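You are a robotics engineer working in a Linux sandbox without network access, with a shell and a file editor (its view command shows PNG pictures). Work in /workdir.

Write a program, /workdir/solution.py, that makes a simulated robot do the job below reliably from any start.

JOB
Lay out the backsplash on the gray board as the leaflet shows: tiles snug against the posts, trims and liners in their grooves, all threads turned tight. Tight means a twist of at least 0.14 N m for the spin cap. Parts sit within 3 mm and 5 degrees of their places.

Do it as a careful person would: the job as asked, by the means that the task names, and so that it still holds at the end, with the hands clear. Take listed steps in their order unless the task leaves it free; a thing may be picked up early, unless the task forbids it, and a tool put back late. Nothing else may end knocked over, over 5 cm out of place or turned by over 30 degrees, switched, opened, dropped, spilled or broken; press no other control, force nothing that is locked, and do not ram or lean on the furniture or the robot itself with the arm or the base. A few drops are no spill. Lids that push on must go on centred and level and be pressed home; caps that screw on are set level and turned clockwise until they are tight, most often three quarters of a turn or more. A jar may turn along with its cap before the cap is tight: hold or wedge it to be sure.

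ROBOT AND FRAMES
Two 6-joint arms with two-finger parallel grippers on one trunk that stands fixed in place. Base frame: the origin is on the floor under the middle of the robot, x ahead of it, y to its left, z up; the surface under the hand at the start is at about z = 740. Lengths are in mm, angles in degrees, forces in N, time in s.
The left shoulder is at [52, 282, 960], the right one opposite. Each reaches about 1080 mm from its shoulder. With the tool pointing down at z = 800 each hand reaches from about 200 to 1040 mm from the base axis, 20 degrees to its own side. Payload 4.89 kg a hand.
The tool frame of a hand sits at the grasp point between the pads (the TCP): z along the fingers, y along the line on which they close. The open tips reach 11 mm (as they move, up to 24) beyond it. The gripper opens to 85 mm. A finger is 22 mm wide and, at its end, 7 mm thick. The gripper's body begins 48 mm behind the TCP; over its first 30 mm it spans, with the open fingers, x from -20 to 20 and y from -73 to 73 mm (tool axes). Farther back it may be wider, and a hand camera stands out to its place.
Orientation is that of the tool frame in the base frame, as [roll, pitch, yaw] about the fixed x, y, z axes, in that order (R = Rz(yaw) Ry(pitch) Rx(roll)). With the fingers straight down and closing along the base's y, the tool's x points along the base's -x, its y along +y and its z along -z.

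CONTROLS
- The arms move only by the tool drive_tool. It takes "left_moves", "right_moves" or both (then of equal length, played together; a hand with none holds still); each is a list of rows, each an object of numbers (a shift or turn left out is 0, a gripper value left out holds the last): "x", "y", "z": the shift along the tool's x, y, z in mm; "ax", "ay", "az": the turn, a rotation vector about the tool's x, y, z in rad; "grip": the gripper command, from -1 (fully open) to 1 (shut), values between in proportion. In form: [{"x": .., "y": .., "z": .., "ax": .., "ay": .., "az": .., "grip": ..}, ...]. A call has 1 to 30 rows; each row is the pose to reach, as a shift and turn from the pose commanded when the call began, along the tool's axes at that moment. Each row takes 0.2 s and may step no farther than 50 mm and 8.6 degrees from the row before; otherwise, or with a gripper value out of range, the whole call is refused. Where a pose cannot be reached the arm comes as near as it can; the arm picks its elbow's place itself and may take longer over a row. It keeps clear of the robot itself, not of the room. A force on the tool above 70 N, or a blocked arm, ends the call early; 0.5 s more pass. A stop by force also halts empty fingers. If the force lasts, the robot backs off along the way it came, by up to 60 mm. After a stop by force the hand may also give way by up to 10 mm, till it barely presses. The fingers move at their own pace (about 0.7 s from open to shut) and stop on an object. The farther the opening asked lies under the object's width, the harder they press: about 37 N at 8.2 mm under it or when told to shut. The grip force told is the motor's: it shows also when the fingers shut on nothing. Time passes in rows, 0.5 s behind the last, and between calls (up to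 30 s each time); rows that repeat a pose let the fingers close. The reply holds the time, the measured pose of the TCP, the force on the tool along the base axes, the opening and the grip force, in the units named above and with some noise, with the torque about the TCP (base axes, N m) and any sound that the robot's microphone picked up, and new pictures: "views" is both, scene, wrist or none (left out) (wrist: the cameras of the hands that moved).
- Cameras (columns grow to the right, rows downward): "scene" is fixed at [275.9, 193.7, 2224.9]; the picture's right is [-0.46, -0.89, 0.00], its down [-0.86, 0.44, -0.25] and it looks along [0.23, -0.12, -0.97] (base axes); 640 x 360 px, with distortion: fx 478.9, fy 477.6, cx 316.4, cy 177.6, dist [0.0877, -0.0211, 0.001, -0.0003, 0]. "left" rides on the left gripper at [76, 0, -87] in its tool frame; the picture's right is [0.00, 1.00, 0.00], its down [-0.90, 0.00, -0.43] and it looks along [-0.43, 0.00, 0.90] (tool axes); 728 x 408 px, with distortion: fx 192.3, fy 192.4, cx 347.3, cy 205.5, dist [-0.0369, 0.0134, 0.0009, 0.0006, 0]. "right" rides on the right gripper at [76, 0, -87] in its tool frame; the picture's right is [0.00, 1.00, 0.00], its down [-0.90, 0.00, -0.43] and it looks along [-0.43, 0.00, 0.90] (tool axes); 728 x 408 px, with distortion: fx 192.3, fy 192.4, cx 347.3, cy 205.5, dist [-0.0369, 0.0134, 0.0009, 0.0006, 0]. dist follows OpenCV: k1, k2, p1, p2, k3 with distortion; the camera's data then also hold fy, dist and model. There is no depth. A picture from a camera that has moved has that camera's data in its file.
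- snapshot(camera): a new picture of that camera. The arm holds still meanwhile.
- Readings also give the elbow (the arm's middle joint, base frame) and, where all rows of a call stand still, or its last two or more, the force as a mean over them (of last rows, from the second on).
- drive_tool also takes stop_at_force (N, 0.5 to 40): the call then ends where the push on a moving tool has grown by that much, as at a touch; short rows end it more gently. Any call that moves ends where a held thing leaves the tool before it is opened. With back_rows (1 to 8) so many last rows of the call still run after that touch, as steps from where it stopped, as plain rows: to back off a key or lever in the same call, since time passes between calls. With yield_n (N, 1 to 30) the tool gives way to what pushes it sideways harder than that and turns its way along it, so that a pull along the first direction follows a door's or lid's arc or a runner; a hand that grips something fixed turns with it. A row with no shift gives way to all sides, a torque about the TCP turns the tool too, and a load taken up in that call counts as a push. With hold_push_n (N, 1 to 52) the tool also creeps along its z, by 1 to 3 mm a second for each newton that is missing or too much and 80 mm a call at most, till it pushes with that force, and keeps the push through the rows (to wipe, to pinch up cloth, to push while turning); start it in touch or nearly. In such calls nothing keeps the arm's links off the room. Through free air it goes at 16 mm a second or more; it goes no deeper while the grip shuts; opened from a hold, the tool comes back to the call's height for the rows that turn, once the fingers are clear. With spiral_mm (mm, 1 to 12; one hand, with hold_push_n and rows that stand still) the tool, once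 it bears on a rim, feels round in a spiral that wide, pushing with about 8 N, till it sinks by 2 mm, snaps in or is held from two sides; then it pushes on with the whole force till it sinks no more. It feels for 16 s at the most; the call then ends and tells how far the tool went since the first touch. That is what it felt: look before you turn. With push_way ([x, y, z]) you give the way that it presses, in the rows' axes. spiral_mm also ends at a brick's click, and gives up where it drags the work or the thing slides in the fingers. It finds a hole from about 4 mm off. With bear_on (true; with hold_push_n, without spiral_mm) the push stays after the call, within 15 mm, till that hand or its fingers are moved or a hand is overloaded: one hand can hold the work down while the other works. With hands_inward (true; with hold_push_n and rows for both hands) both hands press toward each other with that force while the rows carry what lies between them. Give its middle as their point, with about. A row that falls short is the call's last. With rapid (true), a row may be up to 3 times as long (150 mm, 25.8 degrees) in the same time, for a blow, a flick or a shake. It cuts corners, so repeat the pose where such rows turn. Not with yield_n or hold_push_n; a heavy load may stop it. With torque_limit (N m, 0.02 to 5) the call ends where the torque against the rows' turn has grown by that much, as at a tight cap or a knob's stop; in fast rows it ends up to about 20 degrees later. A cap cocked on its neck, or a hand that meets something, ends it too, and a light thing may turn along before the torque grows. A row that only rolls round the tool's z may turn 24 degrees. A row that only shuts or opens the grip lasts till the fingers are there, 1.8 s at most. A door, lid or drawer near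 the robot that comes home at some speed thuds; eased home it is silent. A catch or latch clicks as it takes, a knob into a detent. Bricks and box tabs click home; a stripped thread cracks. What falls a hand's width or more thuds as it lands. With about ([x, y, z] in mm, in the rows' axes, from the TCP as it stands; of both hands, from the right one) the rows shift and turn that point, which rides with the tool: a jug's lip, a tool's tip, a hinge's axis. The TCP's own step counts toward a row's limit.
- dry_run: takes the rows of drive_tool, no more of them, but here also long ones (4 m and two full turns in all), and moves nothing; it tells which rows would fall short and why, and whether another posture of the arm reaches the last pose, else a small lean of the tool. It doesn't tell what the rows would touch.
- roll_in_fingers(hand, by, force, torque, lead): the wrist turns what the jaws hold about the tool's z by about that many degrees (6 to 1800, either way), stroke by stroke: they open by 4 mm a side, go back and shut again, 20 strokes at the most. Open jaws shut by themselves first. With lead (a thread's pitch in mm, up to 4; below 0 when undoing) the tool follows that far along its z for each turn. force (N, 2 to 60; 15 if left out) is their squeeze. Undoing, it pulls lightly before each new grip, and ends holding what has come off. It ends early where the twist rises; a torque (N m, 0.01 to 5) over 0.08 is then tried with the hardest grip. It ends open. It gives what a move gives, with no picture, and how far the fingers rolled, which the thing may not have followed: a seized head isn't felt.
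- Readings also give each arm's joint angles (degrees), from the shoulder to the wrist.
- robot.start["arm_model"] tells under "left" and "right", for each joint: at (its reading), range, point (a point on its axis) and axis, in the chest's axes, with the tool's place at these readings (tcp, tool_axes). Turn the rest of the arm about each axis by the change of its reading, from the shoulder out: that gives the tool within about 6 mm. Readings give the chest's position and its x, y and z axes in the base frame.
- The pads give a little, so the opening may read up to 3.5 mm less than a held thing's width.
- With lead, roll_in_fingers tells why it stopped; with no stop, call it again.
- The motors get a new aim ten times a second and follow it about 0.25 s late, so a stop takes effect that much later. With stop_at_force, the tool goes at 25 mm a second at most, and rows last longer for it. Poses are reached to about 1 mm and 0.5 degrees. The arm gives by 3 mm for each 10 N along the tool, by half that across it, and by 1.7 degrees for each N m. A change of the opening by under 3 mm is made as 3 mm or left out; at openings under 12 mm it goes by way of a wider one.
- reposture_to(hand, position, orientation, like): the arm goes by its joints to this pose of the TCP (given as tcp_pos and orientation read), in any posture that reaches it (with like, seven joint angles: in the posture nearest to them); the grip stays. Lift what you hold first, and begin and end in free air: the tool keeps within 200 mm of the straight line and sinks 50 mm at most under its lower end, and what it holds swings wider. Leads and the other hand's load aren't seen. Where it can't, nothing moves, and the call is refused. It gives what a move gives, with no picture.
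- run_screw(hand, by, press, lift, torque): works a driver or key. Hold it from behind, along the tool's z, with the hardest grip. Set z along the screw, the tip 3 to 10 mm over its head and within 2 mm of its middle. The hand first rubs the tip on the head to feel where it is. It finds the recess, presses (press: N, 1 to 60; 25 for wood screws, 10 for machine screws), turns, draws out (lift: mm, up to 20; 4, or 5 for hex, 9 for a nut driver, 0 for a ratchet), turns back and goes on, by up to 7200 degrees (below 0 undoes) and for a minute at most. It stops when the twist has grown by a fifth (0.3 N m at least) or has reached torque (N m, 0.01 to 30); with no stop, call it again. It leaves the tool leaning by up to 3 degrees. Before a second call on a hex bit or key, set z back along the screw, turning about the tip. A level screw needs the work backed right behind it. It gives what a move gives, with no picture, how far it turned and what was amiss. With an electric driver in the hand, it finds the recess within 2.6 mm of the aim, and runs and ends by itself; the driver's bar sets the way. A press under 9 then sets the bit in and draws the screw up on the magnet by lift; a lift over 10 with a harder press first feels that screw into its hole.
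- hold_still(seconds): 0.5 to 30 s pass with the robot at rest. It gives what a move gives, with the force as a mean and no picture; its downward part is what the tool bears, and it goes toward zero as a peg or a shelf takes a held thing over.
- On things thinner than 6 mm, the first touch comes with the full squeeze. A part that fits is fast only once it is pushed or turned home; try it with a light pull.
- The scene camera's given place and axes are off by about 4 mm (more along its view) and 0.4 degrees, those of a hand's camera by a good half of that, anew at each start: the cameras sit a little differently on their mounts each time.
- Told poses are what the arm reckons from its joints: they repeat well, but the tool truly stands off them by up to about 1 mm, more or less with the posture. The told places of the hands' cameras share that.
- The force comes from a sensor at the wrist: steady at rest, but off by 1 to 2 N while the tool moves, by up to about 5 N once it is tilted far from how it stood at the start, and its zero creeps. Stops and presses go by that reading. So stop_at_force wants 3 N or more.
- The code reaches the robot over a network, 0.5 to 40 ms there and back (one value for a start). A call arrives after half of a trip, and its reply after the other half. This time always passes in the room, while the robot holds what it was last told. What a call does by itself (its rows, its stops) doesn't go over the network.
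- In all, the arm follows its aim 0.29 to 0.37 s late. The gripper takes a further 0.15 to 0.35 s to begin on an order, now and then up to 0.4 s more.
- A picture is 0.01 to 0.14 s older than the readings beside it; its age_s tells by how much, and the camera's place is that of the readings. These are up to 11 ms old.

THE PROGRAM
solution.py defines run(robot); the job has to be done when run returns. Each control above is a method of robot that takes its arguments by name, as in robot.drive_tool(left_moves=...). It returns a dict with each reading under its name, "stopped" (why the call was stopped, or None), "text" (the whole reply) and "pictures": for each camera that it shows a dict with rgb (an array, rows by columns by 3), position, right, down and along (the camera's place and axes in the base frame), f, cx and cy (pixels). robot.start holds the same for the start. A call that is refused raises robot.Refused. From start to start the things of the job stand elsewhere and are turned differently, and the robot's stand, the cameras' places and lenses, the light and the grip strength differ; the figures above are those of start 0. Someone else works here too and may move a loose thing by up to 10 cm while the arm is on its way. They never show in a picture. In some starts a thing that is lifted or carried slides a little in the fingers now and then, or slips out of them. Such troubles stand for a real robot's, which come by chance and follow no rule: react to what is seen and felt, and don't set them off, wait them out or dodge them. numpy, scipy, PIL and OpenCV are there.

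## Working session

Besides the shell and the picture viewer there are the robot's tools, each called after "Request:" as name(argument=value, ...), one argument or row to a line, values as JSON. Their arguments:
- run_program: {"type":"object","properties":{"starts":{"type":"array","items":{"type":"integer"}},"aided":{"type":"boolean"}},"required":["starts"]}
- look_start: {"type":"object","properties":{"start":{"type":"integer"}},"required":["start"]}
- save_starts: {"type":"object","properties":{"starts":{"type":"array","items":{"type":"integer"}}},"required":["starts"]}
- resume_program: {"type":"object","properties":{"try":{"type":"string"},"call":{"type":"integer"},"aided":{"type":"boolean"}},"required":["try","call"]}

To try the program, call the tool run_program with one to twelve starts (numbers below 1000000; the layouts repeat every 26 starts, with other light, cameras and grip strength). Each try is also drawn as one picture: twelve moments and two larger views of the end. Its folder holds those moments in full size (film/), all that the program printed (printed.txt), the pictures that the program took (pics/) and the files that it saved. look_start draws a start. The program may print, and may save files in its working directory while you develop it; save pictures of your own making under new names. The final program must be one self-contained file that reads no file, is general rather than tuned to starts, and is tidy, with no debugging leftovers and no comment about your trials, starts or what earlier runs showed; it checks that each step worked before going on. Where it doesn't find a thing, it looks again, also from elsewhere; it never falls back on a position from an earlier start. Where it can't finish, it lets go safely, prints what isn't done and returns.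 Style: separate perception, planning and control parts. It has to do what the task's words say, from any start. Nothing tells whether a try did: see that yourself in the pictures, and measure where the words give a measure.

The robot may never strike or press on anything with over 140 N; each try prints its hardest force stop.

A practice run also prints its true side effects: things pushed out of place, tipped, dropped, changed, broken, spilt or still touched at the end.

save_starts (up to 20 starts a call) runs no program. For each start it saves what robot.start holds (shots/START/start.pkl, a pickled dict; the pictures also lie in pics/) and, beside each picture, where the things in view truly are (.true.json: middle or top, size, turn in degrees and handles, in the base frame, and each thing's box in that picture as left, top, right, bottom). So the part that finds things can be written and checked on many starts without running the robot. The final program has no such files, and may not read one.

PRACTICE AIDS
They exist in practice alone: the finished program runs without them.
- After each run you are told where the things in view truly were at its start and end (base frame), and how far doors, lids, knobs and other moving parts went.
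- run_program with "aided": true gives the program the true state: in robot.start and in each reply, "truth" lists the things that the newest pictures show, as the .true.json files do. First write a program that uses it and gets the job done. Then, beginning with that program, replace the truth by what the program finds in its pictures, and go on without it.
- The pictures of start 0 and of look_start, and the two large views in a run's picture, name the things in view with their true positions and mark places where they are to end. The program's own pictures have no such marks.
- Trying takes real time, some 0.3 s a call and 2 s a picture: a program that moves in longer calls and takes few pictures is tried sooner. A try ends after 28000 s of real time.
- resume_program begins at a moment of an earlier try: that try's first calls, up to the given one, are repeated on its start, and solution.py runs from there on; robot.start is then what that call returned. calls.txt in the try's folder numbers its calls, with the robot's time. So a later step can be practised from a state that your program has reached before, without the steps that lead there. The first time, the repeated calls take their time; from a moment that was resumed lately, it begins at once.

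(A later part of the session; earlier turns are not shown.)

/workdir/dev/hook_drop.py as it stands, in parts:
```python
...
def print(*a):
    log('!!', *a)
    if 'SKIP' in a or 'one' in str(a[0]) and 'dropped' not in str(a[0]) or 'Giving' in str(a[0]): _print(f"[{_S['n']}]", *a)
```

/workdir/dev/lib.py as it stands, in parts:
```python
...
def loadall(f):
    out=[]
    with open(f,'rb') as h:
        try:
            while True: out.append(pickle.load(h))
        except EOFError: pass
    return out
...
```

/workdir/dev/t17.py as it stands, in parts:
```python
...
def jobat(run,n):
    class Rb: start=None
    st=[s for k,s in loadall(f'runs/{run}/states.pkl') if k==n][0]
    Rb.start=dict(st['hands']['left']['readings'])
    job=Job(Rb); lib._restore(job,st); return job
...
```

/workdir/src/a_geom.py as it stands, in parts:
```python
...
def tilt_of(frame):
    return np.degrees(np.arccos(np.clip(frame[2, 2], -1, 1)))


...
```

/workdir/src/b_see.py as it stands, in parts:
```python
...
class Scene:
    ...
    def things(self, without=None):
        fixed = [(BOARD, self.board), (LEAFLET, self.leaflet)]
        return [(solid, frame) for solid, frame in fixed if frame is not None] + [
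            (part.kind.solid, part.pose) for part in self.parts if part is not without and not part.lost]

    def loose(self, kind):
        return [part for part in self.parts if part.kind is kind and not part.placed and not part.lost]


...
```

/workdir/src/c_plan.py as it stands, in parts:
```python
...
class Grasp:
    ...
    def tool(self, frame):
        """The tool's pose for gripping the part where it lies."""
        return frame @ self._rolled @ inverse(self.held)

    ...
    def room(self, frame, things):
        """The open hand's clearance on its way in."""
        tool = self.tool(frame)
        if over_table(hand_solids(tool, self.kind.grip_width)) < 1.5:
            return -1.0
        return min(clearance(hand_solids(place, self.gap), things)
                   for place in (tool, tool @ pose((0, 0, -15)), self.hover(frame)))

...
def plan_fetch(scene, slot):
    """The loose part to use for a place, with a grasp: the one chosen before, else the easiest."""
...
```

```bash
cd /workdir; kill 5237; rm -f dev/hook_drop.py dev/hook.py; cat dev/t17.py; cat dev/lib.py; cat dev/build.py; grep -c "Done" tmp/s1.txt; grep -v "{'Done.': 1}" tmp/s1.txt
```

```text
from lib import *
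import lib
def jobat(run,n):
    class Rb: start=None
    st=[s for k,s in loadall(f'runs/{run}/states.pkl') if k==n][0]
    Rb.start=dict(st['hands']['left']['readings'])
    job=Job(Rb); lib._restore(job,st); return job
if __name__=='__main__':
    job=jobat('018_start22',881); slot=job.slots[-1]
    part,g=plan_fetch(job.scene,slot); h=job.hands[g.hand]
    print(g.hand,g.gap,g.height,g.square,part.pose[:3,3],yaw_of(part.pose),h.aim[:3,3],yaw_of(h.aim@DOWN),posture(h.name,h.aim))
    t=g.tool(part.pose); print(t[:3,3],yaw_of(t@DOWN),tilt_of(t),posture(g.hand,t))
    v=plan_view(g.hand,part.pose[:3,3],yaw_of(t@DOWN),150,job.scene.things()); print(v[:3,3],yaw_of(v@DOWN),tilt_of(v),posture(g.hand,v))
    hv=shifted(g.hover(part.pose),4*UP); print(hv[:3,3],posture(g.hand,hv),job.scene.leaflet[:3,3],yaw_of(job.scene.leaflet))
    for gap in (85,g.gap):
        print(gap,[round(clearance(hand_solids(x,gap),job.scene.things()),1) for x in [v]+path(g.hand,v,hv,20)], [round(clearance(hand_solids(x,gap),job.scene.things()[1:2]),1) for x in [v]+path(g.hand,v,hv,20)])
    for r in (0,10,22,36,55): 
        x=shifted(hv,UP*(r+v[2,3]-hv[2,3])); print(r,posture(g.hand,x),clearance(hand_solids(x,85),job.scene.things()))
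import glob,pickle,sys,time,json
for f in sorted(glob.glob('/workdir/src/*.py'))+['/workdir/dev/devtail.py']: exec(compile(open(f).read(),f,'exec'))
print=_print
def toolof(r,h): return pose(r[h+'_tcp_pos'],rotation=turn('xyz',r[h+'_orientation']))
def tool_from_cam(d):
    cam=pose(d['position'],rotation=np.c_[d['right'],d['down'],d['along']])
    a=np.arctan2(0.43,0.903)
    m=pose([76,0,-87],rotation=np.c_[[0,1,0],[-np.cos(a),0,-np.sin(a)],[-np.sin(a),0,np.cos(a)]])
    return cam@inverse(m)
def picof(r,mount=np.zeros(6),h=None,gap=85):
    h=h or list(r['pictures'])[0]
    d=r['pictures'][h];t=tool_from_cam(d)
    p=Picture(d,np.eye(4),mount,[(gripper(gap),t)]);p.tool=t
    return p
def snap(d,n,**k):
    r=pickle.load(open(f'{d}/snap_{n}.pkl','rb')); return picof(r,**k),r
def save(f,rgb): cv2.imwrite(f,np.ascontiguousarray(np.uint8(np.clip(rgb,0,255))[...,::-1]))
def tile_ims(ims,cols):
    h=max(i.shape[0] for i in ims);w=max(i.shape[1] for i in ims)
    ims=[cv2.copyMakeBorder(np.ascontiguousarray(i),0,h-i.shape[0],0,w-i.shape[1],0) for i in ims]
    while len(ims)%cols: ims.append(np.zeros_like(ims[0]))
    return np.vstack([np.hstack(ims[i:i+cols]) for i in range(0,len(ims),cols)])
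KINDS={k.name:k for k in [POST,CAP,*TILES.values(),*BARS]}
def loadall(f):
    out=[]
    with open(f,'rb') as h:
        try:
            while True: out.append(pickle.load(h))
        except EOFError: pass
    return out
class Run:
    def __init__(s,d):
        s.d=d if '/' in d else glob.glob(f'/workdir/runs/{d}*')[0]; s.rec=loadall(s.d+'/record.pkl'); s.looks={l['n']:l for l in loadall(s.d+'/looks.pkl')}
    def get(s,n):
        l=s.looks[n]; r=s.rec[n][2]; d=r['pictures'][l['hand']]; d=dict(d,rgb=cv2.imdecode(d['rgb'],1))
        p=Picture(d,np.eye(4),np.zeros(6),[(gripper(g),t) for g,t in l['hands']]); p.frame,p.told=l['frame'],l['told']
        p.tool,p.held,p.truth,p.caller,p.n,p.gap=l['tool'],l['held'],r.get('truth',[]),l['caller'],n,l['gap']
        sc=Scene(); sc.board,sc.leaflet=l['board'],l['leaflet']; p.load=None
        for k,f,sl,lost,held in l['parts']:
            q=Part(KINDS[k],f); q.placed,q.lost=bool(sl),lost; sc.parts.append(q)
            if held: p.load=q
        _S['truth']=p.truth
        return p,sc
def overlay(p,kind,frame,things=(),reach=3,scale=4,pad=25,extra=None):
    e=outline_edges(p,kind.skin,kind.colour,frame,reach,things)
    px=p.project(apply(frame,kind.solid.corners)); lo=np.clip(px.min(0)-pad,0,p.size-30).astype(int); hi=np.clip(px.max(0)+pad,30,p.size).astype(int)
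    src=p.rgb if extra is None else np.dstack([extra]*3)
    im=cv2.resize(np.uint8(np.clip(src[lo[1]:hi[1],lo[0]:hi[0]],0,255)),None,fx=scale,fy=scale,interpolation=cv2.INTER_CUBIC)
    T=lambda q:tuple(np.int32((q-lo+0.5)*scale).tolist())
    for m,f,st in zip(p.project(apply(frame,e.points)),e.pixels,e.strength):
        cv2.circle(im,T(m),1,(0,255,0),-1)
        if st>0: cv2.circle(im,T(f),1,(255,0,255),-1)
    return np.ascontiguousarray(im[::-1,::-1])
NAMES=_NAMES; S=_S
# build.py final | dev [replay_dir upto]
import sys,glob
src=''.join(open(f).read() for f in sorted(glob.glob('/workdir/src/*.py')))
if sys.argv[1]=='final':
    src=''.join(l for l in src.splitlines(True) if not l.rstrip().endswith('# DEV'))
else:
    src+=open('/workdir/dev/devtail.py').read()
    if len(sys.argv)>2: src=src.replace('RESUME = None',f"RESUME = ('/workdir/{sys.argv[2]}', {sys.argv[3]})")
compile(src,'s','exec')
open('/workdir/solution.py','w').write(src)
58
66 67s 396 {'left short trim: no free way for the left hand': 24, 'reach 823 73 rise/set_aside': 1, 'reach 829 73 rise/set_aside': 1, 'reach 836 73 rise/set_aside': 48, 'reach 836 73 rise/recover': 48, 'GIVE UP the left short trim could not be fitted': 1, 'reach 835 73 finish/<module>': 1, 'reach 834 73 finish/<module>': 1, 'reach 833 73 finish/<module>': 1, 'reach 832 73 finish/<module>': 1, 'reach 831 73 finish/<module>': 1, 'reach 829 73 finish/<module>': 1, 'reach 828 73 finish/<module>': 1, 'reach 827 73 finish/<module>': 1, 'reach 826 73 finish/<module>': 1, 'reach 825 73 finish/<module>': 2, 'reach 824 73 finish/<module>': 1, 'reach 823 73 finish/<module>': 1, 'reach 822 73 finish/<module>': 1, 'reach 821 73 finish/<module>': 1, 'reach 820 73 finish/<module>': 1, 'reach 819 73 finish/<module>': 1, 'reach 818 73 finish/<module>':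 2, 'Not done: left short trim, right short trim, long trim, left liner, right liner': 1}
```

```bash
cd /workdir; grep -n -E "!!|traced" runs/019_start29/log.txt | head -20; for r in runs/01[789]*; do grep -H -E "traced" $r/log.txt | cut -c1-170; done
```

```text
151:[390 559] !! back tile 3 (teal): the teal tile slipped out of the fingers
156:[400 573] traced teal tile (array([ 751.72, -222.4 ,  746.24]), 14, np.float64(0.99)) T[1.8 0.7 0.1] y-0.3 t15
172:[415 601] !! back tile 3 (teal): the teal tile slipped out of the fingers
175:[425 615] traced teal tile (array([699.  , 365.87, 739.42]), 0, np.float64(1.0)) T[1.  1.1 0. ] y-0.2 t0
193:[461 667] !! back tile 4 (teal): no teal tile can be gripped
197:[472 686] traced teal tile (array([ 751.68, -222.26,  745.39]), 16, np.float64(1.0)) T[1.7 0.5 0.9] y-0.0 t15
208:[476 695] !! back tile 4 (teal): no teal tile can be gripped
212:[484 706] traced teal tile (array([ 751.67, -222.31,  744.94]), 16, np.float64(1.0)) T[1.7 0.6 1.3] y0.0 t15
223:[488 715] !! back tile 4 (teal): no teal tile can be gripped
227:[496 726] traced teal tile (array([ 751.47, -222.25,  745.51]), 16, np.float64(1.0)) T[1.9 0.5 0.7] y0.1 t15
238:[500 735] !! back tile 4 (teal): no teal tile can be gripped
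242:[508 746] traced teal tile (array([ 751.81, -222.27,  744.89]), 16, np.float64(1.0)) T[1.5 0.5 1.4] y-0.0 t15
253:[512 754] !! back tile 4 (teal): no teal tile can be gripped
257:[520 765] traced teal tile (array([ 751.64, -222.31,  744.97]), 16, np.float64(1.0)) T[1.7 0.5 1.3] y0.0 t15
268:[524 774] !! back tile 4 (teal): no teal tile can be gripped
272:[532 785] traced teal tile (array([ 751.63, -222.39,  744.95]), 16, np.float64(1.0)) T[1.7 0.6 1.3] y-0.0 t15
283:[536 794] !! back tile 4 (teal): no teal tile can be gripped
287:[544 805] traced teal tile (array([ 751.69, -222.29,  744.99]), 16, np.float64(1.0)) T[1.7 0.5 1.3] y-0.0 t15
298:[548 814] !! back tile 4 (teal): no teal tile can be gripped
302:[556 825] traced teal tile (array([ 751.82, -222.43,  744.35]), 16, np.float64(1.0)) T[1.5 0.7 1.9] y-0.0 t15
runs/017_start11/log.txt:[391 587] traced teal tile (array([ 884.11, -341.27,  739.35]), 0, np.float64(1.0)) T[-1.1  0.2  0. ] y-0.4 t0
runs/017_start11/log.txt:[785 1267] traced long trim (array([673.74,  37.88, 745.23]), 4, np.float64(0.84)) T[-4.5  0.1  4.9] y0.0 t31
runs/017_start11/log.txt:[931 1494] traced liner (array([798.84, -84.87, 745.57]), 2, np.float64(0.77)) T[-4.4 -8.1  7.6] y-0.1 t45
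runs/017_start3/log.txt:[272 402] traced yellow tile (array([ 542.4 , -241.05,  740.23]), 0, np.float64(1.0)) T[-0.4 -1.9  0. ] y-0.5 t0
runs/017_start6/log.txt:[224 335] traced white tile (array([501.16, 269.33, 738.94]), 0, np.float64(1.0)) T[1.  1.7 0. ] y-0.0 t0
runs/017_start7/log.txt:[640 1091] traced short trim (array([900.45, 269.49, 735.72]), 3, np.float64(0.96)) T[0.4 1.1 4.4] y0.5 t0
runs/018_start13/log.txt:[260 396] traced white tile (array([637.77,  -2.78, 751.47]), 1, np.float64(1.0)) T[-0.6 -0.2  0. ] y-0.3 t0
runs/018_start13/log.txt:[362 548] traced white tile (array([451.56, 442.31, 739.37]), 0, np.float64(1.0)) T[-0.4 -1.3  0. ] y-0.2 t0
runs/018_start13/log.txt:[481 730] traced teal tile (array([738.9 , 432.86, 738.81]), 0, np.float64(1.0)) T[-0.8  0.2  0. ] y-0.3 t0
runs/018_start16/log.txt:[396 612] traced teal tile (array([ 843.19, -367.31,  738.99]), 0, np.float64(1.0)) T[ 0.9 -0.7  0. ] y0.1 t0
runs/018_start17/log.txt:[344 562] traced white tile (array([743.46, 182.91, 751.5 ]), 0, np.float64(1.0)) T[ 0.6 -0.9  0. ] y0.2 t0
runs/018_start17/log.txt:[849 1415] traced liner (array([ 885.15, -128.86,  739.84]), 2, np.float64(0.87)) T[-0.8 -1.1  0. ] y-0.1 t0
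runs/018_start18/log.txt:[754 1204] traced long trim (array([829.94,  59.39, 736.1 ]), 1, np.float64(0.95)) T[ 0.3 -1.8  4. ] y0.0 t0
runs/018_start19/log.txt:[185 290] traced teal tile (array([653.25, 294.77, 747.5 ]), 14, np.float64(0.95)) T[ 1.6  0.8 -0.3] y0.3 t13
runs/018_start22/log.txt:[287 449] traced yellow tile (array([ 727.89, -334.52,  740.23]), 0, np.float64(1.0)) T[ 0.1 -1.5  0. ] y-0.1 t0
runs/018_start22/log.txt:[666 1160] traced short trim (array([1000.07,  303.37,  739.01]), 2, np.float64(0.96)) T[ 0.9 -0.2  0. ] y0.4 t0
runs/018_start23/log.txt:[687 1160] traced short trim (array([ 901.76, -362.43,  736.23]), 1, np.float64(0.91)) T[1.3 0.3 3.9] y0.2 t0
runs/019_start24/log.txt:[436 674] traced teal tile (array([702.78, 209.15, 739.95]), 1, np.float64(1.0)) T[1.4 1.8 0. ] y0.4 t0
runs/019_start24/log.txt:[772 1289] traced long trim (array([786.21, -85.56, 736.19]), 4, np.float64(0.99)) T[0.7 2.2 4. ] y-0.0 t0
runs/019_start28/log.txt:[143 227] traced post (array([705.7 , -31.55, 752.14]), 1, np.float64(0.98)) T[-0.7  0.5  0.5] y-0.2 t0
runs/019_start28/log.txt:[163 267] traced post (array([ 660.41, -111.87,  751.92]), 1, np.float64(0.95)) T[-0.4 -0.2  0.5] y0.6 t0
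runs/019_start29/log.txt:[400 573] traced teal tile (array([ 751.72, -222.4 ,  746.24]), 14, np.float64(0.99)) T[1.8 0.7 0.1] y-0.3 t15
runs/019_start29/log.txt:[425 615] traced teal tile (array([699.  , 365.87, 739.42]), 0, np.float64(1.0)) T[1.  1.1 0. ] y-0.2 t0
runs/019_start29/log.txt:[472 686] traced teal tile (array([ 751.68, -222.26,  745.39]), 16, np.float64(1.0)) T[1.7 0.5 0.9] y-0.0 t15
runs/019_start29/log.txt:[484 706] traced teal tile (array([ 751.67, -222.31,  744.94]), 16, np.float64(1.0)) T[1.7 0.6 1.3] y0.0 t15
runs/019_start29/log.txt:[496 726] traced teal tile (array([ 751.47, -222.25,  745.51]), 16, np.float64(1.0)) T[1.9 0.5 0.7] y0.1 t15
runs/019_start29/log.txt:[508 746] traced teal tile (array([ 751.81, -222.27,  744.89]), 16, np.float64(1.0)) T[1.5 0.5 1.4] y-0.0 t15
runs/019_start29/log.txt:[520 765] traced teal tile (array([ 751.64, -222.31,  744.97]), 16, np.float64(1.0)) T[1.7 0.5 1.3] y0.0 t15
runs/019_start29/log.txt:[532 785] traced teal tile (array([ 751.63, -222.39,  744.95]), 16, np.float64(1.0)) T[1.7 0.6 1.3] y-0.0 t15
runs/019_start29/log.txt:[544 805] traced teal tile (array([ 751.69, -222.29,  744.99]), 16, np.float64(1.0)) T[1.7 0.5 1.3] y-0.0 t15
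runs/019_start29/log.txt:[556 825] traced teal tile (array([ 751.82, -222.43,  744.35]), 16, np.float64(1.0)) T[1.5 0.7 1.9] y-0.0 t15
runs/019_start29/log.txt:[568 845] traced teal tile (array([ 751.82, -222.32,  744.68]), 16, np.float64(1.0)) T[1.5 0.5 1.6] y-0.0 t15
runs/019_start29/log.txt:[580 864] traced teal tile (array([ 751.71, -222.17,  745.22]), 16, np.float64(1.0)) T[1.6 0.4 1. ] y0.0 t15
runs/019_start29/log.txt:[592 884] traced teal tile (array([ 751.5 , -222.28,  745.33]), 16, np.float64(1.0)) T[1.8 0.5 0.9] y0.0 t15
runs/019_start29/log.txt:[604 904] traced teal tile (array([ 751.65, -222.32,  744.86]), 16, np.float64(1.0)) T[1.7 0.5 1.4] y0.0 t15
runs/019_start30/log.txt:[64 122] traced post (array([592.33, 151.36, 751.87]), 1, np.float64(0.99)) T[ 0.7 -0.3  0.5] y0.3 t0
runs/019_start30/log.txt:[158 262] traced post (array([681.44,  66.87, 750.6 ]), 3, np.float64(0.93)) T[ 0.4 -0.7  1.9] y0.5 t0
runs/019_start30/log.txt:[400 634] traced yellow tile (array([ 598.51, -275.09,  740.37]), 1, np.float64(1.0)) T[ 0.5 -0.9  0. ] y-0.0 t0
runs/019_start33/log.txt:[120 195] traced post (array([671.88, -95.2 , 751.86]), 1, np.float64(0.95)) T[0.1 0.2 0.5] y-0.5 t0
runs/019_start35/log.txt:[440 661] traced teal tile (array([793.6 , -46.53, 759.62]), 20, np.float64(0.96)) T[ 0.3 -0.4  0.8] y-0.1 t19
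runs/019_start35/log.txt:[455 704] traced teal tile (array([793.7 , -46.34, 759.84]), 20, np.float64(0.96)) T[ 0.2 -0.6  0.5] y-0.1 t19
```

```bash
cd /workdir/dev; cat > t20.py <<'E'
from t17 import *
import os; os.chdir('/workdir')
sts=loadall('runs/019_start29/states.pkl')
for n in (472,484,496,508,520,556):
    job=jobat('019_start29',n); slot=next(s for s in job.slots if not s.done)
    part,g=plan_fetch(job.scene,slot)
    print(n,slot.name,g and (g.hand,g.gap,g.height,g.square,round(g.room(part.pose,job.scene.things(part)),1),round(180-tilt_of(g.tool(part.pose)))))
E
python3 t20.py; cd ..; python3 dev/lint.py; python3 dev/build.py dev
```

```text
unused json
unused glob
unused __getattr__Traceback (most recent call last):
  File "/workdir/dev/t20.py", line 5, in <module>
    job=jobat('019_start29',n); slot=next(s for s in job.slots if not s.done)
  File "/workdir/dev/t17.py", line 5, in jobat
    st=[s for k,s in loadall(f'runs/{run}/states.pkl') if k==n][0]
       ~~~~~~~~~~~~~~~~~~~~~~~~~~~~~~~~~~~~~~~~~~~~~~~~~~~~~~~~^^^
IndexError: list index out of range
```

```bash
cd /workdir/dev; cat > t20.py <<'E'
from t17 import *
import os; os.chdir('/workdir')
sts=loadall('runs/019_start29/states.pkl')
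for n in [k for k,_ in sts if k>=470][:12]:
    job=jobat('019_start29',n); slot=next(s for s in job.slots if not s.done)
    if not job.scene.loose(slot.kind): continue
    part,g=plan_fetch(job.scene,slot)
    print(n,slot.name,g and (g.hand,g.gap,g.height,g.square,round(g.room(part.pose,job.scene.things(part)),1),round(180-tilt_of(g.tool(part.pose)))))
E
python3 t20.py
```

```text
476 back tile 4 (teal) ('right', 72, np.float64(6.0), True, np.float64(12.0), 16)
488 back tile 4 (teal) ('right', 72, np.float64(6.0), True, np.float64(12.0), 16)
500 back tile 4 (teal) ('right', 72, np.float64(6.0), True, np.float64(12.3), 16)
512 back tile 4 (teal) ('right', 72, np.float64(6.0), True, np.float64(12.0), 16)
524 back tile 4 (teal) ('right', 72, np.float64(6.0), True, np.float64(12.0), 16)
536 back tile 4 (teal) ('right', 72, np.float64(6.0), True, np.float64(12.1), 16)
```

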